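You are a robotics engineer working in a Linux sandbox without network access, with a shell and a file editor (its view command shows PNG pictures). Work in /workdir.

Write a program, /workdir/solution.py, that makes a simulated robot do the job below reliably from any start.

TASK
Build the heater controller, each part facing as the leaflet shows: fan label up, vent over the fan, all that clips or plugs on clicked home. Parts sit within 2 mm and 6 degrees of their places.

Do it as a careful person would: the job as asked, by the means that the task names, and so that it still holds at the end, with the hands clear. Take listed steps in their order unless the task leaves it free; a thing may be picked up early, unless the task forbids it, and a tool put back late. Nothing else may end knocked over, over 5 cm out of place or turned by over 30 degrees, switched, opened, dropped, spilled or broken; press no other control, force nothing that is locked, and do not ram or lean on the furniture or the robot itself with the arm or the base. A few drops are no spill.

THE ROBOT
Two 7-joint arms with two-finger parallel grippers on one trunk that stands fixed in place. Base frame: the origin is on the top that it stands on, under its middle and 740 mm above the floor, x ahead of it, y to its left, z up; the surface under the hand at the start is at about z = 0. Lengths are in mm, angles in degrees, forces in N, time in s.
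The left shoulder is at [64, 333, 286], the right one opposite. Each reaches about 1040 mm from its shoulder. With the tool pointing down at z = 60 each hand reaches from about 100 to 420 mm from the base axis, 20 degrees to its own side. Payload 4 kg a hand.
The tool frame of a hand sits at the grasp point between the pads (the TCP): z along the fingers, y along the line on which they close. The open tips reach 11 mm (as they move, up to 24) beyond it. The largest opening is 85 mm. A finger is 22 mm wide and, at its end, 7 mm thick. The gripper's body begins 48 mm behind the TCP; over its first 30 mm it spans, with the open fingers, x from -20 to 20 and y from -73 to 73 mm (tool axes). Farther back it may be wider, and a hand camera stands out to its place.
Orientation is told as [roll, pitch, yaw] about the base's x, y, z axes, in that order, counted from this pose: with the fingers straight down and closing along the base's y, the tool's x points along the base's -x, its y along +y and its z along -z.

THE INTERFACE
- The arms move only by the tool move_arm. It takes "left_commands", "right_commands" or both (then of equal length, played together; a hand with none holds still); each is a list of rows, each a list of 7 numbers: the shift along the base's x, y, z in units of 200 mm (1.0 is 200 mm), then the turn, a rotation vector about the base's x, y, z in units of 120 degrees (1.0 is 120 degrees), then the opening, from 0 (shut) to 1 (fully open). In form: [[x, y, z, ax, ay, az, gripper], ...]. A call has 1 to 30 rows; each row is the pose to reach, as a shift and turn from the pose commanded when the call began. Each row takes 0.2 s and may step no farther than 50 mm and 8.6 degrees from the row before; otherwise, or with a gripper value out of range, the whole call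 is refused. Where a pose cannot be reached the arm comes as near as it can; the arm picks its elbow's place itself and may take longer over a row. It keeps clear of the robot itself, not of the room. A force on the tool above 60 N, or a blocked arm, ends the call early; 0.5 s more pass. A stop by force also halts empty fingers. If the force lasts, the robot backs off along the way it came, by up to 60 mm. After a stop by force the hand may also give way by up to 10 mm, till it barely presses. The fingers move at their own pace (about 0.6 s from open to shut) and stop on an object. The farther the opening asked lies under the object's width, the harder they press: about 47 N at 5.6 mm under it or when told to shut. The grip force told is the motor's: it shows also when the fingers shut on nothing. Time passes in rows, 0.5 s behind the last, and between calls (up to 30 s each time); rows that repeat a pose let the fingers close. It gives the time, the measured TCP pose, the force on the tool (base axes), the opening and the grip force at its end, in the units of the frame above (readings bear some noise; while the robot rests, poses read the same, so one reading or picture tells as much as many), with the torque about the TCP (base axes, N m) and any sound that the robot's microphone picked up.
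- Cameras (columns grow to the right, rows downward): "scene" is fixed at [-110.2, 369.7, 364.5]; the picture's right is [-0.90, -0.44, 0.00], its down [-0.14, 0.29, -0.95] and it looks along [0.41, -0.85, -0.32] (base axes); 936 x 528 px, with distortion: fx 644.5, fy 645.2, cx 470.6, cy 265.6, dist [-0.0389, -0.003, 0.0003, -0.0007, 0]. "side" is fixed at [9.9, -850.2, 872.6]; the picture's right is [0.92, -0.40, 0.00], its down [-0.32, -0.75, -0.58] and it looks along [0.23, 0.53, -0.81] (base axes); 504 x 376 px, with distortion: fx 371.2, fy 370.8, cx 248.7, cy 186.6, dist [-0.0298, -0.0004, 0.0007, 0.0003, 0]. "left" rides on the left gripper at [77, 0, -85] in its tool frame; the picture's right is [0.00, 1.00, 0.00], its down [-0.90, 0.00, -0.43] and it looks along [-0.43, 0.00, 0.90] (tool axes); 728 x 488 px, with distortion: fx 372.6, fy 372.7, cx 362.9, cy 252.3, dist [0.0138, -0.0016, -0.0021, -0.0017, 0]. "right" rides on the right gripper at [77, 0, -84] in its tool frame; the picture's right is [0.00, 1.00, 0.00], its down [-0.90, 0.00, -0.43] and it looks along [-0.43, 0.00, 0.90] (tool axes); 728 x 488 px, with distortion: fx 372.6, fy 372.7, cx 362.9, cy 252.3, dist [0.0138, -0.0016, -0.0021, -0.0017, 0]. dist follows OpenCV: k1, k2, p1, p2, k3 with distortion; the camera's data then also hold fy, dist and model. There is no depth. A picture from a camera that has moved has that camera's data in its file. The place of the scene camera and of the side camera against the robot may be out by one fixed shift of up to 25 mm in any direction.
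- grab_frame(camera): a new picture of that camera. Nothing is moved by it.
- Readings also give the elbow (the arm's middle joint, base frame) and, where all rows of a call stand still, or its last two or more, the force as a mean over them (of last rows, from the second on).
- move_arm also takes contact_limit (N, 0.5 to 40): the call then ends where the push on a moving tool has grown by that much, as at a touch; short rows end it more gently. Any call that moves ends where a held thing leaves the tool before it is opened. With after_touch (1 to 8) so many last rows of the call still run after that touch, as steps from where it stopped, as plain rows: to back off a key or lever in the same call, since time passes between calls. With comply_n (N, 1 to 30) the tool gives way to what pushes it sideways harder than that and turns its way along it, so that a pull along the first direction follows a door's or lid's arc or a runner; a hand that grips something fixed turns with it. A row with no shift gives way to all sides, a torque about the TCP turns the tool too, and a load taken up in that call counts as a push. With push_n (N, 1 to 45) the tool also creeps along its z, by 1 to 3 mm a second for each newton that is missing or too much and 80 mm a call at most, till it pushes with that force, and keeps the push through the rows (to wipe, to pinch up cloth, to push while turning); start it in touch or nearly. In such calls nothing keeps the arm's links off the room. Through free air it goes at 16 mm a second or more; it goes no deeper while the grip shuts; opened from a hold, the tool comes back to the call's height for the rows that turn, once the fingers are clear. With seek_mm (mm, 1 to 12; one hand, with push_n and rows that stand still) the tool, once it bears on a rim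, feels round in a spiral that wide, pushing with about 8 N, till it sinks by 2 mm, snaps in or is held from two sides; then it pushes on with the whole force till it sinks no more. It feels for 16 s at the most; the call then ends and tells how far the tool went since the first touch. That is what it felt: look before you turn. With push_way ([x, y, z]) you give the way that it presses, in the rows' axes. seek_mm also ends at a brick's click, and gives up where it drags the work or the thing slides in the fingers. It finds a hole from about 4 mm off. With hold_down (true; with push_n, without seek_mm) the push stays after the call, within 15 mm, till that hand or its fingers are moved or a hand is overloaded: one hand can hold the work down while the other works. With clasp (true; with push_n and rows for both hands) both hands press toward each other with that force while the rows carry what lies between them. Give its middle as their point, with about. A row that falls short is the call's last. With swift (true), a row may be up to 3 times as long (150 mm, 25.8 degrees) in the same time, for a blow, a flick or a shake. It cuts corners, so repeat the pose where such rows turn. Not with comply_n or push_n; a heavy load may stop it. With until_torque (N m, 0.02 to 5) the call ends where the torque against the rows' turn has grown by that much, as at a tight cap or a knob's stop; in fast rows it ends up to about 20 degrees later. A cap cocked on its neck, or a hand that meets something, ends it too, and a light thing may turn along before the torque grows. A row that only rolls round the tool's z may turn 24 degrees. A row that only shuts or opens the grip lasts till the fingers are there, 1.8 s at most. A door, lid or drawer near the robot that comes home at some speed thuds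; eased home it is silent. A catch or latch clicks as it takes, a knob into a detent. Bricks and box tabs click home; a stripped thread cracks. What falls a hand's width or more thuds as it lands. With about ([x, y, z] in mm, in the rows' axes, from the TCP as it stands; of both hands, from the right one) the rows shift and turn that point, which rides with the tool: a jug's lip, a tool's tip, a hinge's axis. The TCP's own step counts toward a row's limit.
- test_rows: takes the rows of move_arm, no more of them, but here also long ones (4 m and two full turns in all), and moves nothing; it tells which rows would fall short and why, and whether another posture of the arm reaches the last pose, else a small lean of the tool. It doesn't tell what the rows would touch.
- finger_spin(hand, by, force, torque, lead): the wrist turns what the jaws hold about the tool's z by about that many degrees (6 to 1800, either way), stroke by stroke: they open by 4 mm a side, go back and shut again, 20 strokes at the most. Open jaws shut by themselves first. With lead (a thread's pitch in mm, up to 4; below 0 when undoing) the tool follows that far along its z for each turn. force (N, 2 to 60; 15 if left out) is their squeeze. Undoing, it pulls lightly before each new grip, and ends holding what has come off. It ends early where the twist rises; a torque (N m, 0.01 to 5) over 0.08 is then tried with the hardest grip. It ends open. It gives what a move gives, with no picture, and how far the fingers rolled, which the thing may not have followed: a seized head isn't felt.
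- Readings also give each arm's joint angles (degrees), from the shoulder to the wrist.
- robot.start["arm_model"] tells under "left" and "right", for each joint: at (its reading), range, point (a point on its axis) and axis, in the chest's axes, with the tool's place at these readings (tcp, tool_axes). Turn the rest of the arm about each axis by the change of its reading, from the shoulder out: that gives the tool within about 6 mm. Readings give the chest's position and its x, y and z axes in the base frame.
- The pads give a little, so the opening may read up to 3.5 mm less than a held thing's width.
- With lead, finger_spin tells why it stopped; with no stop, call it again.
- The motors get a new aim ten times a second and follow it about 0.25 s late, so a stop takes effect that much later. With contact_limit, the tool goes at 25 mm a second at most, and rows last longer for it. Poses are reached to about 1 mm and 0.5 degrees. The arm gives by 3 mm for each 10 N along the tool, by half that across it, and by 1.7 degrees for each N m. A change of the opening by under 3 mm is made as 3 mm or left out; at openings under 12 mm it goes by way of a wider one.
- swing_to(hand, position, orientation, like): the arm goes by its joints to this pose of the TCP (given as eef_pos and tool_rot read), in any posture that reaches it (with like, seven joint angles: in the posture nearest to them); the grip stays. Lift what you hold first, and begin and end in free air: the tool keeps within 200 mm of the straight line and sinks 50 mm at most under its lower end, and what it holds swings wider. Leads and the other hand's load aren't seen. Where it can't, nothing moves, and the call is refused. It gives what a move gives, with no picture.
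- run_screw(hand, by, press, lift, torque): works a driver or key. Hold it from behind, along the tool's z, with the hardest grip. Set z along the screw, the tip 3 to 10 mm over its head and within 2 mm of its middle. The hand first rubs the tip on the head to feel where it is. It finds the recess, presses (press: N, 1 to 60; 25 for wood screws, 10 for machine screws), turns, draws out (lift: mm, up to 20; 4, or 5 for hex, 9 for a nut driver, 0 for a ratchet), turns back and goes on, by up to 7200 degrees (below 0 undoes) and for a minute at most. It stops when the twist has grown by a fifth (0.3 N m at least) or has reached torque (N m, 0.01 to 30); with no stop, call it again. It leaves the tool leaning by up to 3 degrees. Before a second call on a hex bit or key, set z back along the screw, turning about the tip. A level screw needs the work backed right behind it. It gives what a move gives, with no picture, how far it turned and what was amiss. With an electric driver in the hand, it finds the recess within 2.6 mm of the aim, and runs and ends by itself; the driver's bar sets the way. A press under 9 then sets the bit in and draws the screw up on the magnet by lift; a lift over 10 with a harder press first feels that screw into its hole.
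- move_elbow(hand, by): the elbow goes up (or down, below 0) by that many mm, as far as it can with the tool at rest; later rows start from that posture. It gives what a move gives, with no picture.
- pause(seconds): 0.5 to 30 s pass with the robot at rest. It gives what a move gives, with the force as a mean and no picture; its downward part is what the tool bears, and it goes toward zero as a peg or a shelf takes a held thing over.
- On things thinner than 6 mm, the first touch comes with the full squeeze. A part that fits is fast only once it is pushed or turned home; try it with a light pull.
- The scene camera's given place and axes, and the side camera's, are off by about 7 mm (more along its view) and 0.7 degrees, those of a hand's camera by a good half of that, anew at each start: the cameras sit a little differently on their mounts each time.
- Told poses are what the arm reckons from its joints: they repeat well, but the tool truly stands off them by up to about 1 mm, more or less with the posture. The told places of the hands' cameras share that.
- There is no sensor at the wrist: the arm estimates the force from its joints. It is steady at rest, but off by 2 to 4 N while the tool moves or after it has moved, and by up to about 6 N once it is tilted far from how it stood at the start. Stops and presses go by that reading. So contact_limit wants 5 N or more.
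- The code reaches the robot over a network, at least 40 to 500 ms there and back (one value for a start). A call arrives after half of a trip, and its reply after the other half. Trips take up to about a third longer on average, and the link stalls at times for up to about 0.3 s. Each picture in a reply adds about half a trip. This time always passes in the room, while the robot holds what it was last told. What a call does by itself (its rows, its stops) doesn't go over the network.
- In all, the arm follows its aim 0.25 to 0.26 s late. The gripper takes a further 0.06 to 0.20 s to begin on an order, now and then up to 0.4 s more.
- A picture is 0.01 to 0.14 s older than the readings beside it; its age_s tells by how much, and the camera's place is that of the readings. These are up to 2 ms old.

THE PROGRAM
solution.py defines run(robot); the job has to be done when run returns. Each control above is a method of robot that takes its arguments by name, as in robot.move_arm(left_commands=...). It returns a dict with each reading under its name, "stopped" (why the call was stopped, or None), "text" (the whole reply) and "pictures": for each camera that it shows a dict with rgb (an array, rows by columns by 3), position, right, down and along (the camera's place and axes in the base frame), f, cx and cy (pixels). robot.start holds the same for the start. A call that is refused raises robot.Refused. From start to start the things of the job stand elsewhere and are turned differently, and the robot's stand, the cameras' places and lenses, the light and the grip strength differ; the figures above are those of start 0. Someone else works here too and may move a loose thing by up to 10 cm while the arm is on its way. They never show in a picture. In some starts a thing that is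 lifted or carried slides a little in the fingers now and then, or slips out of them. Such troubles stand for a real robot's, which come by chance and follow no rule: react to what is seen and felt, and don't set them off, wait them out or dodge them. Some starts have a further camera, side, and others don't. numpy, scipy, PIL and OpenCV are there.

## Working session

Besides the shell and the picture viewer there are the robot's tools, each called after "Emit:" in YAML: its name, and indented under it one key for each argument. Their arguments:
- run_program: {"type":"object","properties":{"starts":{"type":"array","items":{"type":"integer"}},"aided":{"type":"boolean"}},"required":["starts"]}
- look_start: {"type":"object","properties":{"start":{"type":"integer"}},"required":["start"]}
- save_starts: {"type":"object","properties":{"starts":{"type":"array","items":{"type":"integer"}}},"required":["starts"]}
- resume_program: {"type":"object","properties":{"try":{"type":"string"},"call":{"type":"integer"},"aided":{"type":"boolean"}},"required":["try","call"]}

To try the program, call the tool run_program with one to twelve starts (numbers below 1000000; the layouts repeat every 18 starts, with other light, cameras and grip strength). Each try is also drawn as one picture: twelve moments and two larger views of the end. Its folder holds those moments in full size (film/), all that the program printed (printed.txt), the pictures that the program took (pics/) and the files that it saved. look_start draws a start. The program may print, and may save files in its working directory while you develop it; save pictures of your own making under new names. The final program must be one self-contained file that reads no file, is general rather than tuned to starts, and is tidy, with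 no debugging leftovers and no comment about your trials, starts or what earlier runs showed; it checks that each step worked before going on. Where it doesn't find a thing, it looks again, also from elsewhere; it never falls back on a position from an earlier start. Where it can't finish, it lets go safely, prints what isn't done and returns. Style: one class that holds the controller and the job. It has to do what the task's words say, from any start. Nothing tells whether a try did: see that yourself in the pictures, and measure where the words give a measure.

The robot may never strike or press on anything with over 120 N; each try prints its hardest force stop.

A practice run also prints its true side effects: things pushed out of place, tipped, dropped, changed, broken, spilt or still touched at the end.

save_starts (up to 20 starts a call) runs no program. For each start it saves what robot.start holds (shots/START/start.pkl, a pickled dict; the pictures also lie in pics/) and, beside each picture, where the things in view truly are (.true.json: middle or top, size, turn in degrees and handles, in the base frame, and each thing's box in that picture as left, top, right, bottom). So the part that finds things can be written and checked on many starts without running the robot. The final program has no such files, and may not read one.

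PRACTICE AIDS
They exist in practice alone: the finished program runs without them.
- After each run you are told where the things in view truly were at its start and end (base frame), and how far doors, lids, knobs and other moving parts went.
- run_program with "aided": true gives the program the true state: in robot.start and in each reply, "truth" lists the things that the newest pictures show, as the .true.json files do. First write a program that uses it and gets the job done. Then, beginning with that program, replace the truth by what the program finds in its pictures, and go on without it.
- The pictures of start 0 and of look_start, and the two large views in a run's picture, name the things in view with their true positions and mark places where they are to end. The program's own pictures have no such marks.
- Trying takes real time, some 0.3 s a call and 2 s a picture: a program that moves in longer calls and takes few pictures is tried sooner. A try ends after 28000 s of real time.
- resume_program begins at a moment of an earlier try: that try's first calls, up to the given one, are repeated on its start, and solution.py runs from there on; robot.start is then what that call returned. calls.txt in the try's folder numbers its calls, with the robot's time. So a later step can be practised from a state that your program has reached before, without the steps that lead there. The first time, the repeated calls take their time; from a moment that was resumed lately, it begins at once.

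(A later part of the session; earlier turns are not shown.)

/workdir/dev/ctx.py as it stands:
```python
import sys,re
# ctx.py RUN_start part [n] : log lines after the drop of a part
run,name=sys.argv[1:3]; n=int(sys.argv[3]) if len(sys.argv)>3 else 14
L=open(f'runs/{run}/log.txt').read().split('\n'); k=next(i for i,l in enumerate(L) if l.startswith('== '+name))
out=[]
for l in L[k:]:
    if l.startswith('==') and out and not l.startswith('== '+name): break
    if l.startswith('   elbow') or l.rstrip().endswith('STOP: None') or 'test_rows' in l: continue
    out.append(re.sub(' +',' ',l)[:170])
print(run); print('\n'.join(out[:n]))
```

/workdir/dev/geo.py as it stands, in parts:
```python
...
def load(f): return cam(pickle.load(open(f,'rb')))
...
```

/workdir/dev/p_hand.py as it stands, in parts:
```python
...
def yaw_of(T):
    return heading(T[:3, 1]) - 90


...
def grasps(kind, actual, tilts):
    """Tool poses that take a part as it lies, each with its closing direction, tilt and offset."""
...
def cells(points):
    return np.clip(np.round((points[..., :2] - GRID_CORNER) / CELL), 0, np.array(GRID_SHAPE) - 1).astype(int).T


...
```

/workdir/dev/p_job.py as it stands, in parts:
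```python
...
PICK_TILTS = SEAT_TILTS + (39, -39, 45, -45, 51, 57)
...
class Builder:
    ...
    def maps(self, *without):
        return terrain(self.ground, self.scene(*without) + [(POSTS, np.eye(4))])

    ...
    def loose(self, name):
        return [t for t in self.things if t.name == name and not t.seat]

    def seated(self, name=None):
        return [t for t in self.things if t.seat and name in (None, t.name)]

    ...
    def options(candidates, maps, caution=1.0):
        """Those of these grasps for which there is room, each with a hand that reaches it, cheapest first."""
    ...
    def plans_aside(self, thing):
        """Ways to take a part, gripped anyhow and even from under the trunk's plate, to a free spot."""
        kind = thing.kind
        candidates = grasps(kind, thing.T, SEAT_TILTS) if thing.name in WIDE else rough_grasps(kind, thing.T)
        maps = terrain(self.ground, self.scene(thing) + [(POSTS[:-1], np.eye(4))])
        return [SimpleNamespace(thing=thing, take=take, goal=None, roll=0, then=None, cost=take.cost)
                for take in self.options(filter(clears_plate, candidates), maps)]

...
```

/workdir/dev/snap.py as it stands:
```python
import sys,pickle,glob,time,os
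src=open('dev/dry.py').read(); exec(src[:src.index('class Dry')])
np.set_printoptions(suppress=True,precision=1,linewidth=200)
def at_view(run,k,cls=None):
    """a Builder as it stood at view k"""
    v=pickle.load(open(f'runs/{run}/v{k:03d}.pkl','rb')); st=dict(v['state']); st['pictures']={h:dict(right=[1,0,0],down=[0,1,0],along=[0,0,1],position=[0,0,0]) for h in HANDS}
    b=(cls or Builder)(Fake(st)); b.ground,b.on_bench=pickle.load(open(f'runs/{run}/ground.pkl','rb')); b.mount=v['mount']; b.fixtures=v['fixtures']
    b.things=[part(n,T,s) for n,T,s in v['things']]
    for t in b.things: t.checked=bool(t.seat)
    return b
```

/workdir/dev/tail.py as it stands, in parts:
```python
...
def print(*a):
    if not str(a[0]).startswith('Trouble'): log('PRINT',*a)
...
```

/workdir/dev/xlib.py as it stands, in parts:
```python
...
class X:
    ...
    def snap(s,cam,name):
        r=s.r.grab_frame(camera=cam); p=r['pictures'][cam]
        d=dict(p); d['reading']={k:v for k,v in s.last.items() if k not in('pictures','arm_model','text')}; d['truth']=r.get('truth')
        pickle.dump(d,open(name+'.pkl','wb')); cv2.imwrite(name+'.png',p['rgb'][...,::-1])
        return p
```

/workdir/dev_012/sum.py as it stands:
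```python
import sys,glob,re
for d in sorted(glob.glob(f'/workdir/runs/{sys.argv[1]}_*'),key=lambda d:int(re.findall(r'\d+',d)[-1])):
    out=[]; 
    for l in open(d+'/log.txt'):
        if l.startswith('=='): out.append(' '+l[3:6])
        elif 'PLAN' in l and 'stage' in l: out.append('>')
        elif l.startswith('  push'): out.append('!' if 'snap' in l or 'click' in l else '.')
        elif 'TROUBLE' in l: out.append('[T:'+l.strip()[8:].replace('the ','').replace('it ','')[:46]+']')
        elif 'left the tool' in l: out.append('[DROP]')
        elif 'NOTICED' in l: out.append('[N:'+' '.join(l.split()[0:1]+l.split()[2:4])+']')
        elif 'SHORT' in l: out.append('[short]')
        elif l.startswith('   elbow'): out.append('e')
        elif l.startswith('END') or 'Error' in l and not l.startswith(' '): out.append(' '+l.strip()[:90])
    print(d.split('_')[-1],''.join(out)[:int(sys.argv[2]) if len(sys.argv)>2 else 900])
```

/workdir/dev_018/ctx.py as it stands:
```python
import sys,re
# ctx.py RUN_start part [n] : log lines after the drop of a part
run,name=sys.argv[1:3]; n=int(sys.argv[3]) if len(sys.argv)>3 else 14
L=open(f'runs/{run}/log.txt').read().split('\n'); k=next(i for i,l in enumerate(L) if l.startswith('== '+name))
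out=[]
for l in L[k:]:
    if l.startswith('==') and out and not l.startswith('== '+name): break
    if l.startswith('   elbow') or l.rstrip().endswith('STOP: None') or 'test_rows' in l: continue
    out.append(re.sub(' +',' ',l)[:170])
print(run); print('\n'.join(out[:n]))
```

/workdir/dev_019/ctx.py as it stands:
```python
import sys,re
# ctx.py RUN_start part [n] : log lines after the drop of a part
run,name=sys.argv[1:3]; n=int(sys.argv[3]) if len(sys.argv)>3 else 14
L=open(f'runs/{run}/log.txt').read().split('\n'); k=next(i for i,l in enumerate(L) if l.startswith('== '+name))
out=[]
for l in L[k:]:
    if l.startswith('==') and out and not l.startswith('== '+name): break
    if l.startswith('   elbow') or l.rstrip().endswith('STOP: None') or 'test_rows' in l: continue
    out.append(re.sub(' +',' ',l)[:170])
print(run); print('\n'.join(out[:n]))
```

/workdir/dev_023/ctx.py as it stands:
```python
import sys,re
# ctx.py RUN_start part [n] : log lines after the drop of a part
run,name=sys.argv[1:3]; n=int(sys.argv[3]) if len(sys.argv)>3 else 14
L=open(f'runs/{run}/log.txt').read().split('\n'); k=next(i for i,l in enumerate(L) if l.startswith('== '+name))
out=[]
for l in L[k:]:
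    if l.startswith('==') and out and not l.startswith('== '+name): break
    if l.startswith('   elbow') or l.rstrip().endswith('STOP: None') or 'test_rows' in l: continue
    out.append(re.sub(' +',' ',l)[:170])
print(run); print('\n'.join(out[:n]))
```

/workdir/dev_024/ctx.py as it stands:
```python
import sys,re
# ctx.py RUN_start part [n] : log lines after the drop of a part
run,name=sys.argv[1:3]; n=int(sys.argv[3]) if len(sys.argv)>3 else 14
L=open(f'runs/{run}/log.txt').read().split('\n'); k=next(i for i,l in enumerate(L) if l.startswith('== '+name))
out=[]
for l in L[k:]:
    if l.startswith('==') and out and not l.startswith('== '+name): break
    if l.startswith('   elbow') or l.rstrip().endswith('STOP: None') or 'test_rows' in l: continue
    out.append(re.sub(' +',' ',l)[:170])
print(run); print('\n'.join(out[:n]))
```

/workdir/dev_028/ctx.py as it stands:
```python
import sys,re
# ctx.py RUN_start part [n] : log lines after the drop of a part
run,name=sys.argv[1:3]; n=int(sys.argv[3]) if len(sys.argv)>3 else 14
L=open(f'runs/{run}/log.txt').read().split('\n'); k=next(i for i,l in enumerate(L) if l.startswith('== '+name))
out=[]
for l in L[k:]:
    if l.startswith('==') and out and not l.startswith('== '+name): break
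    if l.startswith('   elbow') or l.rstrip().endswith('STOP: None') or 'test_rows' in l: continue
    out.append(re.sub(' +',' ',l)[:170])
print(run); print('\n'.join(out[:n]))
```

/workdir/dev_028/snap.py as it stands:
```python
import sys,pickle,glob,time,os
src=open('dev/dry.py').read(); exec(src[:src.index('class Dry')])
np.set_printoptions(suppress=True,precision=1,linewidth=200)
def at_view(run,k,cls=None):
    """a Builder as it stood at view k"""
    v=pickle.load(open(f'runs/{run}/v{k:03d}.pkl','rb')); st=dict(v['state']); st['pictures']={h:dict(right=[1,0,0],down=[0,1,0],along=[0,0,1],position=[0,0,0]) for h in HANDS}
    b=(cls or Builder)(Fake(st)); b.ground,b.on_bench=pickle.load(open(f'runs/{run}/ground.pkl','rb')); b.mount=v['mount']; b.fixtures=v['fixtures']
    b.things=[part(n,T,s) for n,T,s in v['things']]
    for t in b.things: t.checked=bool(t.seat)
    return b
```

Emit:
run_program:
  starts: [200,206,215,201,202,203,204,205,207,208,209,210]

```text
start 200: the program ran to its end; ended at 1316 s after 1145 calls; force stops 0; side effects: none; picture: runs/030_start200/film.png
truly, at the start (base frame, mm): controller base middle [207.0, 114.0, 13.0], turned -139.0 degrees; controller board middle [400.0, 256.0, 17.0], turned -145.0 degrees; cooling fan middle [152.0, 352.0, 10.0], turned -52.0 degrees; power module middle [-8.0, -88.0, 11.0], turned 170.0 degrees; humidity sensor middle [33.0, 109.0, 12.0], turned 141.0 degrees; board spacer middle [235.0, 329.0, 5.0], turned -17.0 degrees; board spacer middle [99.0, 273.0, 5.0], turned 47.0 degrees; board spacer middle [610.0, 258.0, 5.0], turned -169.0 degrees; board spacer middle [540.0, 165.0, 5.0], turned 115.0 degrees; board clip middle [351.0, 321.0, 6.0], turned -56.0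 degrees; board clip middle [95.0, 47.0, 6.0], turned 17.0 degrees; board clip middle [461.0, 215.0, 6.0], turned 69.0 degrees; board clip middle [255.0, 248.0, 6.0], turned -138.0 degrees; relay middle [456.0, 447.0, 8.0], turned 141.0 degrees; relay middle [296.0, 416.0, 8.0], turned 70.0 degrees; radio module middle [619.0, 130.0, 9.0], turned 64.0 degrees
truly, at the end (base frame, mm): controller base middle [207.0, 115.0, 13.0], turned -138.0 degrees; controller board middle [228.0, 134.0, 19.0], turned -138.0 degrees; cooling fan middle [180.0, 56.0, 15.0], turned -48.0 degrees; power module middle [152.0, 106.0, 16.0], turned -138.0 degrees; humidity sensor middle [132.0, 87.0, 17.0], turned -138.0 degrees; board spacer middle [276.0, 148.0, 10.0], turned -45.0 degrees; board spacer middle [181.0, 119.0, 10.0], turned 114.0 degrees; board spacer middle [209.0, 88.0, 10.0], turned 142.0 degrees; board spacer middle [248.0, 179.0, 10.0], turned 153.0 degrees; board clip middle [209.0, 88.0, 23.0], turned -120.0 degrees; board clip middle [181.0, 119.0, 23.0], turned -1.0 degrees; board clip middle [276.0, 148.0, 23.0], turned 80.0 degrees; board clip middle [248.0, 179.0, 23.0], turned -142.0 degrees; relay middle [250.0, 153.0, 28.0], turned -139.0 degrees; relay middle [235.0, 140.0, 28.0], turned 42.0 degrees; radio module middle [219.0, 126.0, 25.0], turned -139.0 degrees

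start 206: the program ran to its end; ended at 1216 s after 961 calls; force stops 0; side effects: none; picture: runs/030_start206/film.png
truly, at the start (base frame, mm): controller base middle [328.0, 135.0, 13.0], turned -134.0 degrees; controller board middle [477.0, 230.0, 17.0], turned -135.0 degrees; cooling fan middle [107.0, 86.0, 10.0], turned 98.0 degrees; power module middle [167.0, 142.0, 11.0], turned -151.0 degrees; humidity sensor middle [154.0, 208.0, 12.0], turned 147.0 degrees; board spacer middle [562.0, 334.0, 5.0], turned 11.0 degrees; board spacer middle [561.0, 404.0, 5.0], turned 75.0 degrees; board spacer middle [365.0, 390.0, 5.0], turned 68.0 degrees; board spacer middle [193.0, 301.0, 5.0], turned 88.0 degrees; board clip middle [499.0, 394.0, 6.0], turned 53.0 degrees; board clip middle [375.0, 355.0, 6.0], turned -146.0 degrees; board clip middle [492.0, 517.0, 6.0], turned 158.0 degrees; board clip middle [445.0, 342.0, 6.0], turned 158.0 degrees; relay middle [223.0, 392.0, 8.0], turned -132.0 degrees; relay middle [430.0, 276.0, 8.0], turned 143.0 degrees; radio module middle [197.0, 240.0, 9.0], turned -84.0 degrees
truly, at the end (base frame, mm): controller base middle [328.0, 136.0, 13.0], turned -135.0 degrees; controller board middle [348.0, 156.0, 19.0], turned -136.0 degrees; cooling fan middle [304.0, 76.0, 15.0], turned 44.0 degrees; power module middle [273.0, 125.0, 16.0], turned -135.0 degrees; humidity sensor middle [253.0, 105.0, 17.0], turned -135.0 degrees; board spacer middle [301.0, 139.0, 10.0], turned -22.0 degrees; board spacer middle [365.0, 202.0, 10.0], turned 33.0 degrees; board spacer middle [331.0, 109.0, 10.0], turned 24.0 degrees; board spacer middle [394.0, 172.0, 10.0], turned 47.0 degrees; board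 clip middle [330.0, 109.0, 23.0], turned -7.0 degrees; board clip middle [395.0, 172.0, 23.0], turned -177.0 degrees; board clip middle [301.0, 139.0, 23.0], turned 113.0 degrees; board clip middle [365.0, 202.0, 23.0], turned 128.0 degrees; relay middle [368.0, 176.0, 28.0], turned -135.0 degrees; relay middle [354.0, 162.0, 28.0], turned -136.0 degrees; radio module middle [339.0, 147.0, 25.0], turned -136.0 degrees

start 215: the program ran to its end; ended at 1204 s after 1056 calls; force stops 0; side effects: none; picture: runs/030_start215/film.png
truly, at the start (base frame, mm): controller base middle [308.0, 131.0, 13.0], turned -135.0 degrees; controller board middle [461.0, 224.0, 17.0], turned -142.0 degrees; cooling fan middle [97.0, 90.0, 10.0], turned -70.0 degrees; power module middle [106.0, -7.0, 11.0], turned 49.0 degrees; humidity sensor middle [142.0, 271.0, 12.0], turned 37.0 degrees; board spacer middle [596.0, 391.0, 5.0], turned -14.0 degrees; board spacer middle [440.0, 300.0, 5.0], turned -83.0 degrees; board spacer middle [385.0, 322.0, 5.0], turned -141.0 degrees; board spacer middle [486.0, 474.0, 5.0], turned -21.0 degrees; board clip middle [417.0, 357.0, 6.0], turned -97.0 degrees; board clip middle [345.0, 7.0, 6.0], turned 67.0 degrees; board clip middle [175.0, 129.0, 6.0], turned 17.0 degrees; board clip middle [631.0, 162.0, 6.0], turned 114.0 degrees; relay middle [633.0, 241.0, 8.0], turned 26.0 degrees; relay middle [454.0, 79.0, 8.0], turned -55.0 degrees; radio module middle [310.0, 335.0, 9.0], turned 80.0 degrees
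truly, at the end (base frame, mm): controller base middle [310.0, 130.0, 13.0], turned -136.0 degrees; controller board middle [331.0, 149.0, 19.0], turned -136.0 degrees; cooling fan middle [287.0, 70.0, 15.0], turned -136.0 degrees; power module middle [256.0, 118.0, 16.0], turned 45.0 degrees; humidity sensor middle [236.0, 98.0, 17.0], turned 44.0 degrees; board clip middle [377.0, 165.0, 23.0], turned -128.0 degrees; board clip middle [348.0, 196.0, 23.0], turned 51.0 degrees; board clip middle [313.0, 103.0, 23.0], turned 1.0 degrees; board clip middle [284.0, 133.0, 23.0], turned 68.0 degrees; relay middle [352.0, 169.0, 28.0], turned -136.0 degrees; relay middle [338.0, 156.0, 28.0], turned -135.0 degrees; radio module middle [322.0, 141.0, 25.0], turned -136.0 degrees; terminal plug middle [309.0, 128.0, 27.0], turned -136.0 degrees; controller hood middle [310.0, 130.0, 32.0], turned -136.0 degrees; display module middle [310.0, 130.0, 57.0], turned -136.0 degrees; red control knob middle [245.0, 108.0, 56.0], turned 15.0 degrees

start 201: the program ran to its end; ended at 1190 s after 968 calls; force stops 0; side effects: none; picture: runs/030_start201/film.png
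truly, at the start (base frame, mm): controller base middle [179.0, 121.0, 13.0], turned 61.0 degrees; controller board middle [433.0, 204.0, 17.0], turned -94.0 degrees; cooling fan middle [357.0, 65.0, 10.0], turned -6.0 degrees; power module middle [116.0, -32.0, 11.0], turned 95.0 degrees; humidity sensor middle [175.0, -85.0, 12.0], turned 167.0 degrees; board spacer middle [248.0, 258.0, 5.0], turned 135.0 degrees; board spacer middle [213.0, 482.0, 5.0], turned 81.0 degrees; board spacer middle [469.0, 344.0, 5.0], turned -28.0 degrees; board spacer middle [313.0, 200.0, 5.0], turned -43.0 degrees; board clip middle [461.0, 400.0, 6.0], turned -39.0 degrees; board clip middle [218.0, -22.0, 6.0], turned -73.0 degrees; board clip middle [493.0, 89.0, 6.0], turned 113.0 degrees; board clip middle [404.0, 372.0, 6.0], turned -87.0 degrees; relay middle [218.0, 360.0, 8.0], turned -115.0 degrees; relay middle [440.0, -42.0, 8.0], turned 70.0 degrees; radio module middle [280.0, 305.0, 9.0], turned -164.0 degrees
truly, at the end (base frame, mm): controller base middle [178.0, 118.0, 13.0], turned 62.0 degrees; controller board middle [165.0, 94.0, 19.0], turned 62.0 degrees; cooling fan middle [184.0, 182.0, 15.0], turned 62.0 degrees; power module middle [227.0, 145.0, 16.0], turned 60.0 degrees; humidity sensor middle [240.0, 170.0, 17.0], turned -118.0 degrees; board spacer middle [163.0, 44.0, 10.0], turned 146.0 degrees; board spacer middle [168.0, 143.0, 10.0], turned -44.0 degrees; board spacer middle [205.0, 123.0, 10.0], turned -87.0 degrees; board spacer middle [125.0, 64.0, 10.0], turned -32.0 degrees; board clip middle [168.0, 143.0, 23.0], turned -112.0 degrees; board clip middle [125.0, 64.0, 23.0], turned -56.0 degrees; board clip middle [162.0, 44.0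, 23.0], turned 54.0 degrees; board clip middle [205.0, 123.0, 23.0], turned -141.0 degrees; relay middle [151.0, 68.0, 28.0], turned 61.0 degrees; relay middle [161.0, 85.0, 29.0], turned 61.0 degrees; radio module middle [170.0, 104.0, 25.0], turned 62.0 degrees

start 202: the program ran to its end; ended at 542 s after 321 calls; force stops 0; side effects: none; picture: runs/030_start202/film.png
truly, at the start (base frame, mm): controller base middle [325.0, -290.0, 13.0], turned -90.0 degrees; controller board middle [409.0, -103.0, 17.0], turned -96.0 degrees; cooling fan middle [102.0, -437.0, 10.0], turned -139.0 degrees; power module middle [205.0, -382.0, 11.0], turned -151.0 degrees; humidity sensor middle [158.0, -604.0, 12.0], turned 48.0 degrees; board spacer middle [272.0, -148.0, 5.0], turned -145.0 degrees; board spacer middle [392.0, -10.0, 5.0], turned 122.0 degrees; board spacer middle [10.0, -82.0, 5.0], turned 51.0 degrees; board spacer middle [429.0, -19.0, 5.0], turned 151.0 degrees; board clip middle [353.0, 13.0, 6.0], turned -111.0 degrees; board clip middle [126.0, -218.0, 6.0], turned 142.0 degrees; board clip middle [514.0, -4.0, 6.0], turned -70.0 degrees; board clip middle [550.0, 20.0, 6.0], turned -87.0 degrees; relay middle [216.0, -93.0, 8.0], turned -134.0 degrees; relay middle [180.0, -297.0, 8.0], turned 100.0 degrees; radio module middle [473.0, -107.0, 9.0], turned 8.0 degrees
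truly, at the end (base frame, mm): controller base middle [325.0, -290.0, 13.0], turned -90.0 degrees; controller board middle [409.0, -103.0, 17.0], turned -96.0 degrees; cooling fan middle [102.0, -437.0, 10.0], turned -139.0 degrees; power module middle [205.0, -382.0, 11.0], turned -151.0 degrees; humidity sensor middle [158.0, -604.0, 12.0], turned 48.0 degrees; board spacer middle [304.0, -218.0, 10.0], turned -145.0 degrees; board spacer middle [346.0, -218.0, 10.0], turned 108.0 degrees; board spacer middle [-63.0, -85.0, 5.0], turned 35.0 degrees; board spacer middle [346.0, -307.0, 10.0], turned 121.0 degrees; board clip middle [353.0, 13.0, 6.0], turned -111.0 degrees; board clip middle [126.0, -218.0, 6.0], turned 142.0 degrees; board clip middle [514.0, -4.0, 6.0], turned -70.0 degrees; board clip middle [550.0, 20.0, 6.0], turned -87.0 degrees; relay middle [216.0, -93.0, 8.0], turned -134.0 degrees; relay middle [180.0, -297.0, 8.0], turned 100.0 degrees; radio module middle [473.0, -107.0, 9.0], turned 8.0 degrees

start 203: the program ran to its end; ended at 1461 s after 935 calls; force stops 0; side effects: none; picture: runs/030_start203/film.png
truly, at the start (base frame, mm): controller base middle [353.0, -479.0, 13.0], turned -85.0 degrees; controller board middle [279.0, -267.0, 17.0], turned -92.0 degrees; cooling fan middle [136.0, -440.0, 10.0], turned 76.0 degrees; power module middle [204.0, -483.0, 11.0], turned 112.0 degrees; humidity sensor middle [120.0, -712.0, 12.0], turned 67.0 degrees; board spacer middle [341.0, -76.0, 5.0], turned 69.0 degrees; board spacer middle [336.0, -159.0, 5.0], turned -44.0 degrees; board spacer middle [448.0, -227.0, 5.0], turned 107.0 degrees; board spacer middle [484.0, -483.0, 5.0], turned 92.0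 degrees; board clip middle [228.0, -536.0, 6.0], turned 13.0 degrees; board clip middle [170.0, -186.0, 6.0], turned -87.0 degrees; board clip middle [377.0, -276.0, 6.0], turned -74.0 degrees; board clip middle [171.0, -294.0, 6.0], turned 174.0 degrees; relay middle [188.0, -544.0, 8.0], turned 25.0 degrees; relay middle [409.0, -606.0, 8.0], turned -159.0 degrees; radio module middle [386.0, -329.0, 9.0], turned 176.0 degrees
truly, at the end (base frame, mm): controller base middle [353.0, -479.0, 13.0], turned -86.0 degrees; controller board middle [351.0, -451.0, 19.0], turned -86.0 degrees; cooling fan middle [383.0, -536.0, 15.0], turned 94.0 degrees; power module middle [327.0, -528.0, 16.0], turned 94.0 degrees; humidity sensor middle [329.0, -556.0, 17.0], turned 94.0 degrees; board spacer middle [375.0, -494.0, 10.0], turned 0.0 degrees; board spacer middle [326.0, -407.0, 10.0], turned -108.0 degrees; board spacer middle [368.0, -404.0, 10.0], turned 80.0 degrees; board spacer middle [333.0, -497.0, 10.0], turned 168.0 degrees; board clip middle [326.0, -407.0, 23.0], turned 2.0 degrees; board clip middle [375.0, -494.0, 23.0], turned -172.0 degrees; board clip middle [368.0, -404.0, 23.0], turned -101.0 degrees; board clip middle [333.0, -497.0, 23.0], turned 148.0 degrees; relay middle [349.0, -422.0, 28.0], turned -86.0 degrees; relay middle [350.0, -442.0, 28.0], turned -86.0 degrees; radio module middle [352.0, -463.0, 25.0], turned -86.0 degrees

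start 204: the program ran to its end; ended at 1151 s after 826 calls; force stops 0; side effects: none; picture: runs/030_start204/film.png
truly, at the start (base frame, mm): controller base middle [324.0, -412.0, 13.0], turned -90.0 degrees; controller board middle [372.0, -245.0, 17.0], turned -90.0 degrees; cooling fan middle [62.0, -675.0, 10.0], turned 83.0 degrees; power module middle [326.0, -580.0, 11.0], turned -113.0 degrees; humidity sensor middle [244.0, -541.0, 12.0], turned 68.0 degrees; board spacer middle [196.0, -452.0, 5.0], turned 63.0 degrees; board spacer middle [51.0, -428.0, 5.0], turned 8.0 degrees; board spacer middle [196.0, -275.0, 5.0], turned 131.0 degrees; board spacer middle [438.0, -144.0, 5.0], turned 31.0 degrees; board clip middle [228.0, -105.0, 6.0], turned -70.0 degrees; board clip middle [237.0, -497.0, 6.0], turned -157.0 degrees; board clip middle [282.0, -229.0, 6.0], turned -156.0 degrees; board clip middle [462.0, -338.0, 6.0], turned -22.0 degrees; relay middle [412.0, -518.0, 8.0], turned -38.0 degrees; relay middle [114.0, -403.0, 8.0], turned 45.0 degrees; radio module middle [237.0, -161.0, 9.0], turned 108.0 degrees
truly, at the end (base frame, mm): controller base middle [325.0, -412.0, 13.0], turned -90.0 degrees; controller board middle [325.0, -384.0, 19.0], turned -90.0 degrees; cooling fan middle [351.0, -471.0, 15.0], turned 90.0 degrees; power module middle [295.0, -459.0, 16.0], turned -90.0 degrees; humidity sensor middle [295.0, -487.0, 17.0], turned 90.0 degrees; board spacer middle [346.0, -429.0, 10.0], turned 33.0 degrees; board spacer middle [304.0, -429.0, 10.0], turned 58.0 degrees; board spacer middle [304.0, -339.0, 10.0], turned 132.0 degrees; board clip middle [346.0, -339.0, 23.0], turned -114.0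 degrees; board clip middle [304.0, -429.0, 23.0], turned -98.0 degrees; board clip middle [346.0, -429.0, 23.0], turned -22.0 degrees; relay middle [325.0, -375.0, 28.0], turned -91.0 degrees; relay middle [325.0, -355.0, 28.0], turned -90.0 degrees; radio module middle [325.0, -396.0, 25.0], turned -90.0 degrees; controller hood middle [325.0, -412.0, 32.0], turned -90.0 degrees; display module middle [325.0, -412.0, 57.0], turned -90.0 degrees

start 205: the program ran to its end; ended at 1229 s after 1021 calls; force stops 0; side effects: none; picture: runs/030_start205/film.png
truly, at the start (base frame, mm): controller base middle [275.0, 60.0, 13.0], turned -90.0 degrees; controller board middle [351.0, 276.0, 17.0], turned -77.0 degrees; cooling fan middle [151.0, 77.0, 10.0], turned -92.0 degrees; power module middle [110.0, -48.0, 11.0], turned -167.0 degrees; humidity sensor middle [110.0, -266.0, 12.0], turned 12.0 degrees; board spacer middle [456.0, 368.0, 5.0], turned 57.0 degrees; board spacer middle [276.0, 420.0, 5.0], turned 112.0 degrees; board spacer middle [203.0, 314.0, 5.0], turned 77.0 degrees; board spacer middle [307.0, 193.0, 5.0], turned 11.0 degrees; board clip middle [426.0, 137.0, 6.0], turned -143.0 degrees; board clip middle [297.0, -104.0, 6.0], turned 180.0 degrees; board clip middle [162.0, 137.0, 6.0], turned -139.0 degrees; board clip middle [379.0, 69.0, 6.0], turned -53.0 degrees; relay middle [199.0, 263.0, 8.0], turned 128.0 degrees; relay middle [204.0, 202.0, 8.0], turned -59.0 degrees; radio module middle [144.0, 260.0, 9.0], turned -139.0 degrees
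truly, at the end (base frame, mm): controller base middle [277.0, 60.0, 13.0], turned -89.0 degrees; controller board middle [277.0, 88.0, 19.0], turned -90.0 degrees; cooling fan middle [303.0, 2.0, 15.0], turned -89.0 degrees; power module middle [247.0, 13.0, 16.0], turned -89.0 degrees; board clip middle [298.0, 43.0, 23.0], turned -38.0 degrees; board clip middle [255.0, 133.0, 23.0], turned -165.0 degrees; board clip middle [256.0, 43.0, 23.0], turned -153.0 degrees; board clip middle [297.0, 133.0, 23.0], turned -53.0 degrees; relay middle [276.0, 117.0, 28.0], turned -90.0 degrees; relay middle [277.0, 97.0, 29.0], turned -90.0 degrees; radio module middle [277.0, 76.0, 25.0], turned -89.0 degrees; terminal plug middle [277.0, 58.0, 27.0], turned -90.0 degrees; controller hood middle [277.0, 60.0, 32.0], turned -90.0 degrees; display module middle [277.0, 60.0, 57.0], turned -90.0 degrees; red control knob middle [247.0, -2.0, 56.0], turned -128.0 degrees; red control knob middle [246.0, 122.0, 56.0], turned 60.0 degrees

start 207: the program ran to its end; ended at 1207 s after 923 calls; force stops 0; side effects: none; picture: runs/030_start207/film.png
truly, at the start (base frame, mm): controller base middle [285.0, -441.0, 13.0], turned -84.0 degrees; controller board middle [373.0, -189.0, 17.0], turned -98.0 degrees; cooling fan middle [94.0, -495.0, 10.0], turned 57.0 degrees; power module middle [126.0, -619.0, 11.0], turned -73.0 degrees; humidity sensor middle [422.0, -614.0, 12.0], turned -96.0 degrees; board spacer middle [447.0, -211.0, 5.0], turned 140.0 degrees; board spacer middle [172.0, -220.0, 5.0], turned -162.0 degrees; board spacer middle [167.0, -441.0, 5.0], turned -95.0 degrees; board spacer middle [282.0, -250.0, 5.0], turned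 -77.0 degrees; board clip middle [174.0, -514.0, 6.0], turned 130.0 degrees; board clip middle [253.0, 8.0, 6.0], turned -128.0 degrees; board clip middle [185.0, -401.0, 6.0], turned 145.0 degrees; board clip middle [448.0, -141.0, 6.0], turned 125.0 degrees; relay middle [400.0, -325.0, 8.0], turned 4.0 degrees; relay middle [106.0, -141.0, 8.0], turned 67.0 degrees; radio module middle [182.0, -176.0, 9.0], turned 74.0 degrees
truly, at the end (base frame, mm): controller base middle [287.0, -440.0, 13.0], turned -85.0 degrees; controller board middle [285.0, -413.0, 19.0], turned -85.0 degrees; cooling fan middle [317.0, -497.0, 15.0], turned 95.0 degrees; power module middle [261.0, -490.0, 16.0], turned -85.0 degrees; humidity sensor middle [263.0, -518.0, 17.0], turned -85.0 degrees; board spacer middle [260.0, -369.0, 10.0], turned -154.0 degrees; board spacer middle [267.0, -459.0, 10.0], turned -86.0 degrees; board spacer middle [302.0, -366.0, 10.0], turned -117.0 degrees; board clip middle [259.0, -369.0, 23.0], turned 179.0 degrees; board clip middle [301.0, -366.0, 23.0], turned 162.0 degrees; board clip middle [267.0, -459.0, 23.0], turned 90.0 degrees; board clip middle [309.0, -455.0, 23.0], turned 84.0 degrees; relay middle [282.0, -384.0, 28.0], turned -84.0 degrees; relay middle [284.0, -404.0, 28.0], turned -85.0 degrees; radio module middle [286.0, -425.0, 25.0], turned -85.0 degrees; terminal plug middle [287.0, -443.0, 26.0], turned -85.0 degrees

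start 208: the program ran to its end; ended at 1420 s after 912 calls; force stops 0; side effects: none; picture: runs/030_start208/film.png
truly, at the start (base frame, mm): controller base middle [323.0, -330.0, 13.0], turned 88.0 degrees; controller board middle [407.0, -134.0, 17.0], turned -106.0 degrees; cooling fan middle [107.0, -431.0, 10.0], turned -67.0 degrees; power module middle [172.0, -578.0, 11.0], turned -162.0 degrees; humidity sensor middle [380.0, -520.0, 12.0], turned -174.0 degrees; board spacer middle [228.0, -470.0, 5.0], turned -51.0 degrees; board spacer middle [181.0, -258.0, 5.0], turned -52.0 degrees; board spacer middle [109.0, -115.0, 5.0], turned -141.0 degrees; board spacer middle [142.0, -103.0, 5.0], turned -82.0 degrees; board clip middle [287.0, -74.0, 6.0], turned 173.0 degrees; board clip middle [166.0, -423.0, 6.0], turned -96.0 degrees; board clip middle [159.0, -214.0, 6.0], turned 14.0 degrees; board clip middle [395.0, 10.0, 6.0], turned 178.0 degrees; relay middle [217.0, -324.0, 8.0], turned 95.0 degrees; relay middle [490.0, -35.0, 8.0], turned -70.0 degrees; radio module middle [44.0, -76.0, 9.0], turned 163.0 degrees
truly, at the end (base frame, mm): controller base middle [325.0, -333.0, 13.0], turned 88.0 degrees; controller board middle [324.0, -361.0, 19.0], turned 88.0 degrees; cooling fan middle [300.0, -273.0, 15.0], turned 88.0 degrees; power module middle [356.0, -287.0, 16.0], turned -91.0 degrees; humidity sensor middle [357.0, -259.0, 17.0], turned -92.0 degrees; board spacer middle [344.0, -406.0, 10.0], turned 36.0 degrees; board spacer middle [347.0, -316.0, 10.0], turned -39.0 degrees; board clip middle [347.0, -317.0, 23.0], turned -99.0 degrees; board clip middle [305.0, -316.0, 23.0], turned 27.0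 degrees; relay middle [324.0, -370.0, 28.0], turned 88.0 degrees; relay middle [323.0, -390.0, 28.0], turned 87.0 degrees; radio module middle [325.0, -349.0, 25.0], turned 88.0 degrees; terminal plug middle [325.0, -330.0, 27.0], turned 88.0 degrees; controller hood middle [325.0, -333.0, 32.0], turned 88.0 degrees; display module middle [325.0, -333.0, 57.0], turned 89.0 degrees; red control knob middle [357.0, -272.0, 56.0], turned -109.0 degrees

start 209: the program ran to its end; ended at 1255 s after 924 calls; force stops 0; side effects: none; picture: runs/030_start209/film.png
truly, at the start (base frame, mm): controller base middle [325.0, -390.0, 13.0], turned -90.0 degrees; controller board middle [364.0, -179.0, 17.0], turned -67.0 degrees; cooling fan middle [72.0, -507.0, 10.0], turned -75.0 degrees; power module middle [227.0, -556.0, 11.0], turned -113.0 degrees; humidity sensor middle [305.0, -585.0, 12.0], turned -64.0 degrees; board spacer middle [458.0, -472.0, 5.0], turned -78.0 degrees; board spacer middle [348.0, -543.0, 5.0], turned 59.0 degrees; board spacer middle [212.0, -283.0, 5.0], turned 77.0 degrees; board spacer middle [484.0, -245.0, 5.0], turned -110.0 degrees; board clip middle [213.0, -112.0, 6.0], turned 122.0 degrees; board clip middle [204.0, -397.0, 6.0], turned 98.0 degrees; board clip middle [160.0, -418.0, 6.0], turned -94.0 degrees; board clip middle [521.0, -109.0, 6.0], turned 5.0 degrees; relay middle [256.0, -87.0, 8.0], turned 137.0 degrees; relay middle [242.0, -168.0, 8.0], turned -134.0 degrees; radio module middle [481.0, -411.0, 9.0], turned 120.0 degrees
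truly, at the end (base frame, mm): controller base middle [328.0, -391.0, 13.0], turned -91.0 degrees; controller board middle [328.0, -364.0, 19.0], turned -91.0 degrees; cooling fan middle [352.0, -451.0, 15.0], turned -91.0 degrees; power module middle [296.0, -437.0, 16.0], turned -91.0 degrees; humidity sensor middle [296.0, -466.0, 17.0], turned -91.0 degrees; board spacer middle [350.0, -318.0, 10.0], turned -49.0 degrees; board spacer middle [308.0, -318.0, 10.0], turned 74.0 degrees; board spacer middle [348.0, -409.0, 10.0], turned -159.0 degrees; board clip middle [308.0, -318.0, 23.0], turned 61.0 degrees; board clip middle [348.0, -409.0, 23.0], turned 97.0 degrees; board clip middle [350.0, -319.0, 23.0], turned -31.0 degrees; relay middle [328.0, -355.0, 28.0], turned -91.0 degrees; relay middle [329.0, -335.0, 28.0], turned -91.0 degrees; radio module middle [328.0, -376.0, 25.0], turned -92.0 degrees; terminal plug middle [328.0, -394.0, 26.0], turned -91.0 degrees; controller hood middle [328.0, -391.0, 32.0], turned -91.0 degrees

start 210: the program ran to its end; ended at 1139 s after 895 calls; force stops 0; side effects: none; picture: runs/030_start210/film.png
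truly, at the start (base frame, mm): controller base middle [205.0, 6.0, 13.0], turned -86.0 degrees; controller board middle [248.0, 180.0, 17.0], turned -75.0 degrees; cooling fan middle [257.0, -382.0, 10.0], turned -139.0 degrees; power module middle [26.0, -231.0, 11.0], turned -100.0 degrees; humidity sensor middle [91.0, -70.0, 12.0], turned -133.0 degrees; board spacer middle [112.0, 207.0, 5.0], turned -91.0 degrees; board spacer middle [147.0, -135.0, 5.0], turned 63.0 degrees; board spacer middle [352.0, 222.0, 5.0], turned -51.0 degrees; board spacer middle [167.0, 163.0, 5.0], turned 35.0 degrees; board clip middle [325.0, -172.0, 6.0], turned -74.0 degrees; board clip middle [281.0, 298.0, 6.0], turned -73.0 degrees; board clip middle [43.0, 189.0, 6.0], turned -109.0 degrees; board clip middle [173.0, 282.0, 6.0], turned -128.0 degrees; relay middle [373.0, -29.0, 8.0], turned -144.0 degrees; relay middle [344.0, -94.0, 8.0], turned -125.0 degrees; radio module middle [335.0, 89.0, 9.0], turned -20.0 degrees
truly, at the end (base frame, mm): controller base middle [207.0, 9.0, 13.0], turned -87.0 degrees; controller board middle [205.0, 36.0, 19.0], turned -87.0 degrees; cooling fan middle [236.0, -49.0, 15.0], turned -177.0 degrees; power module middle [180.0, -40.0, 16.0], turned -87.0 degrees; humidity sensor middle [181.0, -68.0, 17.0], turned -87.0 degrees; board spacer middle [187.0, -9.0, 10.0], turned -61.0 degrees; board spacer middle [229.0, -7.0, 10.0], turned 22.0 degrees; board clip middle [182.0, 80.0, 23.0], turned -26.0 degrees; board clip middle [224.0, 83.0, 23.0], turned -84.0 degrees; board clip middle [229.0, -7.0, 23.0], turned -136.0 degrees; board clip middle [187.0, -9.0, 23.0], turned -94.0 degrees; relay middle [205.0, 46.0, 29.0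], turned -87.0 degrees; relay middle [204.0, 65.0, 28.0], turned -86.0 degrees; radio module middle [206.0, 24.0, 25.0], turned -87.0 degrees; terminal plug middle [207.0, 6.0, 26.0], turned -87.0 degrees; controller hood middle [207.0, 9.0, 32.0], turned -87.0 degrees
```

```bash
cd /workdir; python3 dev/sum.py 030 700; tail -50 runs/030_start202/log.txt | cut -c1-200
```

```text
start200  spa. spa. spa[N:spacer 0.52][I:spacer 0.69]. spa. boa. cli! cli! cli.! cli! rel>.! rel>.! rad! plu>.>.[N:plug 0.66][I:plug 0.57]! fan. sen. pow>.. hoo! dis.! kno.! kno! END t 1316.0 real 2286 calls 1145
start201  spa. spa. spa. spa. boa[DROP][N:board 0.33][I:board 0.46]. cli.! cli! cli! cli! rel>..! rel>.>..! rad! plu>.! fanU. sen. pow. hoo.! dis! kno! kno.! END t 1190.4 real 1805 calls 968
start202  spa. spa. spa. spa[N:spacer 0.54][I:spacer 0.66]UU[I:spacer 0.69][T:there is no way to take there]UU[I:spacer 0.65][T:there is no way to take there][short]UUU[I:spacer 0.66][T:there is no way to take there][short]UUU[I:spacer 0.63][T:there is no way to take there][short]UUU[I:spacer 0.67][T:there is no way to take there] RuntimeError: the spacer: there is no way to take it there END t 541.7 real 953 calls 321
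start203  spa. spa. spa. spa. boa. cli! cli! cli! cli! rel>.! rel>.>.! radU! plu>.[N:plug 0.67][I:plug 0.53][T:has slid in fingers].[I:plug 0.53]! fan. sen. pow. hoo.! dis.! kno! kno..! END t 1460.3 real 2538 calls 935
start204  spa[N:spacer 0.69][I:spacer 0.69]. spa. spa. spa. boa. cli! cli! cli! cli! rel>.! rel>.! rad! plu>.! fan. sen. pow. hoo.! dis! kno! kno! END t 1150.5 real 2003 calls 826
start205  spa. spa. spa. spa. boa. cli! cli! cli! cli! rel>[N:relay 0.67][I:relay 0.56]>..! rel>.>..! radU>..! plu>.U>.! fan. sen. pow. hoo! dis[T:has slid in fingers].[I:display 0.67].! kno! kno! END t 1228.5 real 2043 calls 1021
start206  spa. spa. spa. spa. boa. cli.! cli.! cli! cli.! rel>.! rel>.! rad! plu>.! fan. sen... pow. hoo! dis! kno! kno! END t 1216.0 real 2264 calls 961
start207  spa. spa. spa. spa. boa. cli! cli! cli! cli! rel>.>.! relU>.>.! rad.! plu>.! fanU. sen. pow. hoo.! dis! kno[T:fingers did not close on it][N:knob 0.88][I:knob 0.75]! kno! END t 1206.8 real 1852 calls 923
start208  spa. spa. spa. spa. boa. cli! cli! cli! cli.! rel>.[short]U.! rel>.! rad>..! plu>.! fan. sen. pow. hoo! dis.! kno! kno! END t 1419.5 real 2136 calls 912
start209  spa[DROP][N:spacer 0.75][I:spacer 0.61]>.. spa. spa. spa>.[I:spacer 0.71]. boa. cli! cli! cli! cli! rel>..! rel>.! rad! plu>.! fan. sen. pow. hoo! dis[N:display 0.56][I:display 0.60]! kno! kno! END t 1254.8 real 2062 calls 924
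start210  spa. spa. spa. spa. boa. cli! cli! cli! cli! rel>.! rel>.>..! rad! plu>.! fan. sen. pow>.[DROP][N:power 0.44][I:power 0.80]. hoo! dis! kno! kno! END t 1138.5 real 1996 calls 895
start215  spa. spa. spa. spa. boa. cli....! cli! cli! cli! rel>.! rel>[W109].[W91].! rad! plu>.! fan. sen. pow>.. hoo.! dis! kno! kno.! END t 1204.0 real 1950 calls 1056
   elbow left t=361.9 [89.6, 88.0, -113.9, 99.4, 83.6, 113.1, 9.0]
   #227 t=362.7 {} [-204.7, -34.2, 155.7] F [-0.6, 1.2, -0.5] gap 85.3 STOP: None  ('SHORT', [91.2, 86.9, -118.4, 97.5, 82.4, 117.5, 8.5])
  UNTWIST left [89.6, 88.0, -113.9, 99.4, 83.6, 113.1, 9.0] [57.0, 16.4, -3.9, 79.3, 1.0, 84.4, -0.8]
  UNTWIST left [57.0, 16.4, -3.9, 79.3, 1.0, 84.4, -0.8] [57.0, 16.3, -3.9, 79.3, 1.0, 84.4, -0.8]
   elbow left t=378.9 [-24.4, 22.4, 27.7, 87.8, -10.7, 72.5, 10.1]
   elbow left t=383.5 [-65.8, 26.8, 36.5, 90.8, -16.5, 67.9, 15.7]
  UNTWIST right [-89.6, 24.3, 1.0, 90.0, -0.6, 65.7, 0.9] [-88.4, 16.1, 2.4, 79.6, -0.8, 84.2, 1.0]
   elbow left t=405.8 [93.5, 38.3, -21.2, 100.4, 18.9, 44.6, -4.2]
   elbow left t=415.2 [87.5, 87.6, -105.5, 101.3, 84.0, 104.8, 10.2]
  v32 INSPECT spacer 0.66 views 3 [-64. -86.   0.] up [ 0. -0.  1.] was [0. 0. 1.]
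  TROUBLE there is no way to take it there
   elbow left t=424.1 [89.5, 87.5, -113.0, 99.1, 82.9, 112.4, 9.4]
   #258 t=425.1 {} [-204.8, -34.4, 157.6] F [-0.8, 1.0, 0.0] gap 85.3 STOP: None  ('SHORT', [91.3, 86.6, -118.2, 96.9, 82.0, 117.5, 8.9])
  UNTWIST left [89.5, 87.5, -113.0, 99.1, 82.9, 112.4, 9.4] [57.8, 16.1, -2.4, 79.5, 0.4, 84.3, -0.3]
  UNTWIST left [57.8, 16.1, -2.4, 79.5, 0.4, 84.3, -0.3] [57.9, 16.1, -2.4, 79.5, 0.5, 84.3, -0.3]
   elbow left t=439.2 [-23.7, 22.5, 28.6, 88.0, -10.6, 72.4, 10.5]
   elbow left t=443.0 [-66.1, 26.7, 36.2, 91.0, -16.6, 67.9, 15.7]
  UNTWIST right [-89.6, 24.3, 1.0, 89.9, -0.6, 65.9, 1.0] [-88.5, 16.0, 2.4, 79.5, -0.8, 84.4, 1.0]
   elbow left t=463.0 [93.8, 38.4, -21.1, 100.2, 19.2, 44.9, -4.5]
   elbow left t=472.4 [87.4, 87.5, -105.6, 101.7, 84.1, 104.8, 10.0]
  v35 INSPECT spacer 0.63 views 3 [-64. -85.   0.] up [0. 0. 1.] was [ 0. -0.  1.]
  TROUBLE there is no way to take it there
   elbow left t=481.2 [89.5, 87.5, -113.1, 99.3, 83.1, 112.5, 9.4]
   #289 t=482.3 {} [-204.7, -34.1, 159.5] F [0.2, -0.1, 0.2] gap 85.3 STOP: None  ('SHORT', [91.3, 86.3, -118.2, 97.0, 81.9, 117.4, 8.9])
  UNTWIST left [89.5, 87.5, -113.1, 99.3, 83.1, 112.5, 9.4] [57.6, 16.1, -3.1, 79.4, 1.0, 84.4, -0.6]
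  UNTWIST left [57.6, 16.1, -3.1, 79.4, 1.0, 84.4, -0.6] [57.7, 16.2, -3.1, 79.4, 1.0, 84.4, -0.6]
   elbow left t=501.4 [-67.9, 26.6, 33.7, 90.4, -15.6, 68.0, 15.0]
  UNTWIST right [-89.6, 24.4, 1.1, 90.0, -0.6, 65.7, 1.0] [-88.5, 16.0, 2.6, 79.5, -0.8, 84.4, 1.2]
   elbow left t=521.8 [92.7, 38.4, -22.3, 100.5, 19.8, 44.8, -4.9]
   elbow left t=526.2 [92.3, 50.3, -43.4, 87.3, 38.2, 58.1, 13.8]
   elbow left t=531.5 [88.3, 89.5, -108.1, 101.7, 85.7, 107.7, 9.6]
   elbow left t=533.2 [88.5, 90.6, -109.2, 102.2, 86.8, 108.9, 8.8]
  v38 INSPECT spacer 0.67 views 3 [-64. -85.   0.] up [ 0. -0.  1.] was [0. 0. 1.]
  TROUBLE there is no way to take it there
Traceback (most recent call last):
  File "solution.py", line 2158, in run
    try: b.build()
         ~~~~~~~^^
  File "solution.py", line 2012, in build
    self.fit(*self.open_seats()[0])
    ~~~~~~~~^^^^^^^^^^^^^^^^^^^^^^^
  File "solution.py", line 2101, in fit
    try: super().fit(name,seat)
         ~~~~~~~~~~~^^^^^^^^^^^
  File "solution.py", line 2004, in fit
    raise RuntimeError(f'the {name}: {trouble or "it keeps getting away"}')
RuntimeError: the spacer: there is no way to take it there

   elbow left t=541.7 [90.4, 89.4, -115.7, 100.0, 85.0, 115.2, 8.2]
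END t 541.7 real 953 calls 321
```

```bash
cd /workdir && python3 dev/ctx.py 030_start202 spacer 4 2>/dev/null | head -30 | cut -c1-200; grep -n "test_rows" runs/030_start202/log.txt | head -5 | cut -c1-260; cat > /tmp/p2.py <<'E'
exec(open('dev/snap.py').read())
b=at_view('030_start202',32); th=b.loose('spacer')[0]; maps=b.maps(th)
print(th.T[:3,3], b.seated('base')[0].T[:3,3])
os_=b.options(grasps(th.kind,th.T,PICK_TILTS),maps); print(len(os_))
for o in os_[:14]: print(o.hand,o.direction,o.tilt,o.offset,round(o.cost,1),o.P[:3,3],round(yaw_of(o.P)))
print('aside')
ps=sorted(b.plans_aside(th),key=lambda p:p.cost); print(len(ps),sum(p.take.hand=='right' for p in ps))
for p in ps[:8]+[p for p in ps if p.take.hand=='right'][:8]: o=p.take; print(o.hand,o.tilt,o.offset,round(o.cost,1),o.P[:3,3],round(yaw_of(o.P)))
E
python3 /tmp/p2.py
```

```text
030_start202
== spacer #38 t=43.1 real=426
 PLAN #41 spacer left dir=195 tilt=0 cost=0.5 direct spin 75 [391. -10. 28.] -> [ 347. -216. 33.]
 v13 refit spacer s=0.74 d [ 0.51 -0.57 0. ] 0.0 z 0.05
 v14 held spacer slide=0.1 q=0.42 gap 11.9
37:   test_rows: left hand would fall short: row 12 (row 12: the arm would meet the robot's body; short by 7.0 mm and 3.0 degrees; another posture of the arm reaches the last pose)
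38:   test_rows: left hand would fall short: row 14 (row 14: the arm would meet the robot's body; short by 9.0 mm and 3.0 degrees; another posture of the arm reaches the last pose)
39:   test_rows: left hand would fall short: row 15 (row 15: the arm would meet the robot's body; short by 9.0 mm and 3.0 degrees; another posture of the arm reaches the last pose)
40:   test_rows: left hand would fall short: row 16, 17, 18 (row 16: the arm would meet the robot's body; short by 17.0 mm and 7.0 degrees; another posture of the arm reaches the last pose)
41:   test_rows: left hand would fall short: row 16, 17, 18, 19, 20, 21 (row 16: the arm would meet the robot's body; short by 9.0 mm and 3.0 degrees; another posture of the arm reaches the last pose)
[-63.8 -85.6   0.1] [ 324.8 -290.1    0.7]
0
aside
0 0
```

```bash
cd /workdir && cat > /tmp/p2.py <<'E'
exec(open('dev/snap.py').read())
b=at_view('030_start202',32); th=b.loose('spacer')[0]; maps=b.maps(th)
g=maps[0]; im=np.clip(g,0,200)/200*255; im=cv2.applyColorMap(im.astype(np.uint8),cv2.COLORMAP_JET)
i,j=cells(th.T[:3,3]); cv2.circle(im,(int(j),int(i)),4,(255,255,255),-1)
im=im[:450,450:1100][::-1,::-1]
v=pickle.load(open('runs/030_start202/v031.pkl','rb')); p=cv2.imdecode(v['pic']['rgb'],1)[...,::-1]
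W=np.zeros((488,650+728,3),np.uint8); W[:450,:650]=im; W[:,650:]=p; cv2.imwrite('/tmp/a.png',W)
E
python3 /tmp/p2.py; sed -n 22,48p runs/030_start202/log.txt | cut -c1-180
```

```text
   elbow left t=165.3 [-69.6, 26.0, 30.6, 90.8, -14.2, 67.3, 37.5]
 PLAN #112 spacer right dir=15 tilt=0 cost=1.1 direct spin 60 [430. -17.  28.] -> [ 344. -308.   33.]
   elbow right t=175.4 [32.0, 40.6, -12.7, 96.3, 11.8, 44.7, 54.8]
  v19 refit spacer s=0.74 d [-1.41 -2.59  0.  ] 0.0 z 0.05
  v20 held spacer slide=-0.4 q=0.65 gap 11.9
  v20 refit assembly s=0.68 d [1.33 0.81 0.83] 0.09 z 0.56
  push [0.05 0.26] 18.1:0 16.5:0 14.1:-0 6.0:0 -0.9:0 -0.9:5 -1.0:11 | left [ 0.05  0.06 -0.91] [-1.  0.  0.] 
  v21 refit assembly s=0.78 d [-0.05 -0.14  0.17] 0.02 z 0.73
  v21 seated spacer q=0.81 a=0.83 [0.08 0.3  0.  ] 0.0
== spacer #142 t=203.3 real=574
 PLAN #146 spacer left dir=195 tilt=-6 cost=2.8 direct spin -120 [ 10. -80.  28.] -> [ 304. -305.   34.]
   elbow left t=221.0 [84.8, 37.1, -15.3, 105.1, 9.4, 44.8, -29.8]
  v22 refit spacer s=0.00 d [0. 0. 0.] 0.0 z 0.05
  v22 NOTICED spacer 0.54 [-59. -82.   6.] up [1. 0. 0.]
   elbow left t=230.8 [96.9, 37.4, -15.9, 100.5, 14.4, 44.0, -0.2]
   test_rows: left hand would fall short: row 12 (row 12: the arm would meet the robot's body; short by 7.0 mm and 3.0 degrees; another posture of the arm reaches the last pose)
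   test_rows: left hand would fall short: row 14 (row 14: the arm would meet the robot's body; short by 9.0 mm and 3.0 degrees; another posture of the arm reaches the last pose)
   test_rows: left hand would fall short: row 15 (row 15: the arm would meet the robot's body; short by 9.0 mm and 3.0 degrees; another posture of the arm reaches the last pose)
   test_rows: left hand would fall short: row 16, 17, 18 (row 16: the arm would meet the robot's body; short by 17.0 mm and 7.0 degrees; another posture of the arm reaches the last
   test_rows: left hand would fall short: row 16, 17, 18, 19, 20, 21 (row 16: the arm would meet the robot's body; short by 9.0 mm and 3.0 degrees; another posture of the arm reach
   test_rows: left hand would fall short: row 12 (row 12: the arm would meet the robot's body; short by 7.0 mm and 3.0 degrees; another posture of the arm reaches the last pose)
   elbow left t=244.4 [-71.5, 25.4, 27.5, 90.8, -12.5, 66.8, 24.2]
  v24 INSPECT spacer 0.66 views 2 [-64. -85.   0.] up [0. 0. 1.] was [1. 0. 0.]
  UNTWIST left [-71.5, 25.4, 27.5, 90.8, -12.5, 66.8, 24.2] [-89.3, 16.2, 0.9, 79.3, 0.0, 84.6, 0.3]
  UNTWIST right [-73.6, 25.1, 24.6, 90.9, -11.2, 66.4, 80.6] [-89.2, 16.4, 1.3, 79.3, -0.2, 84.6, 0.6]
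   elbow left t=282.6 [89.2, 38.1, -11.1, 98.0, 9.9, 44.6, -65.0]
   elbow left t=288.6 [98.3, 37.1, -13.9, 100.7, 12.5, 43.4, 1.2]
```

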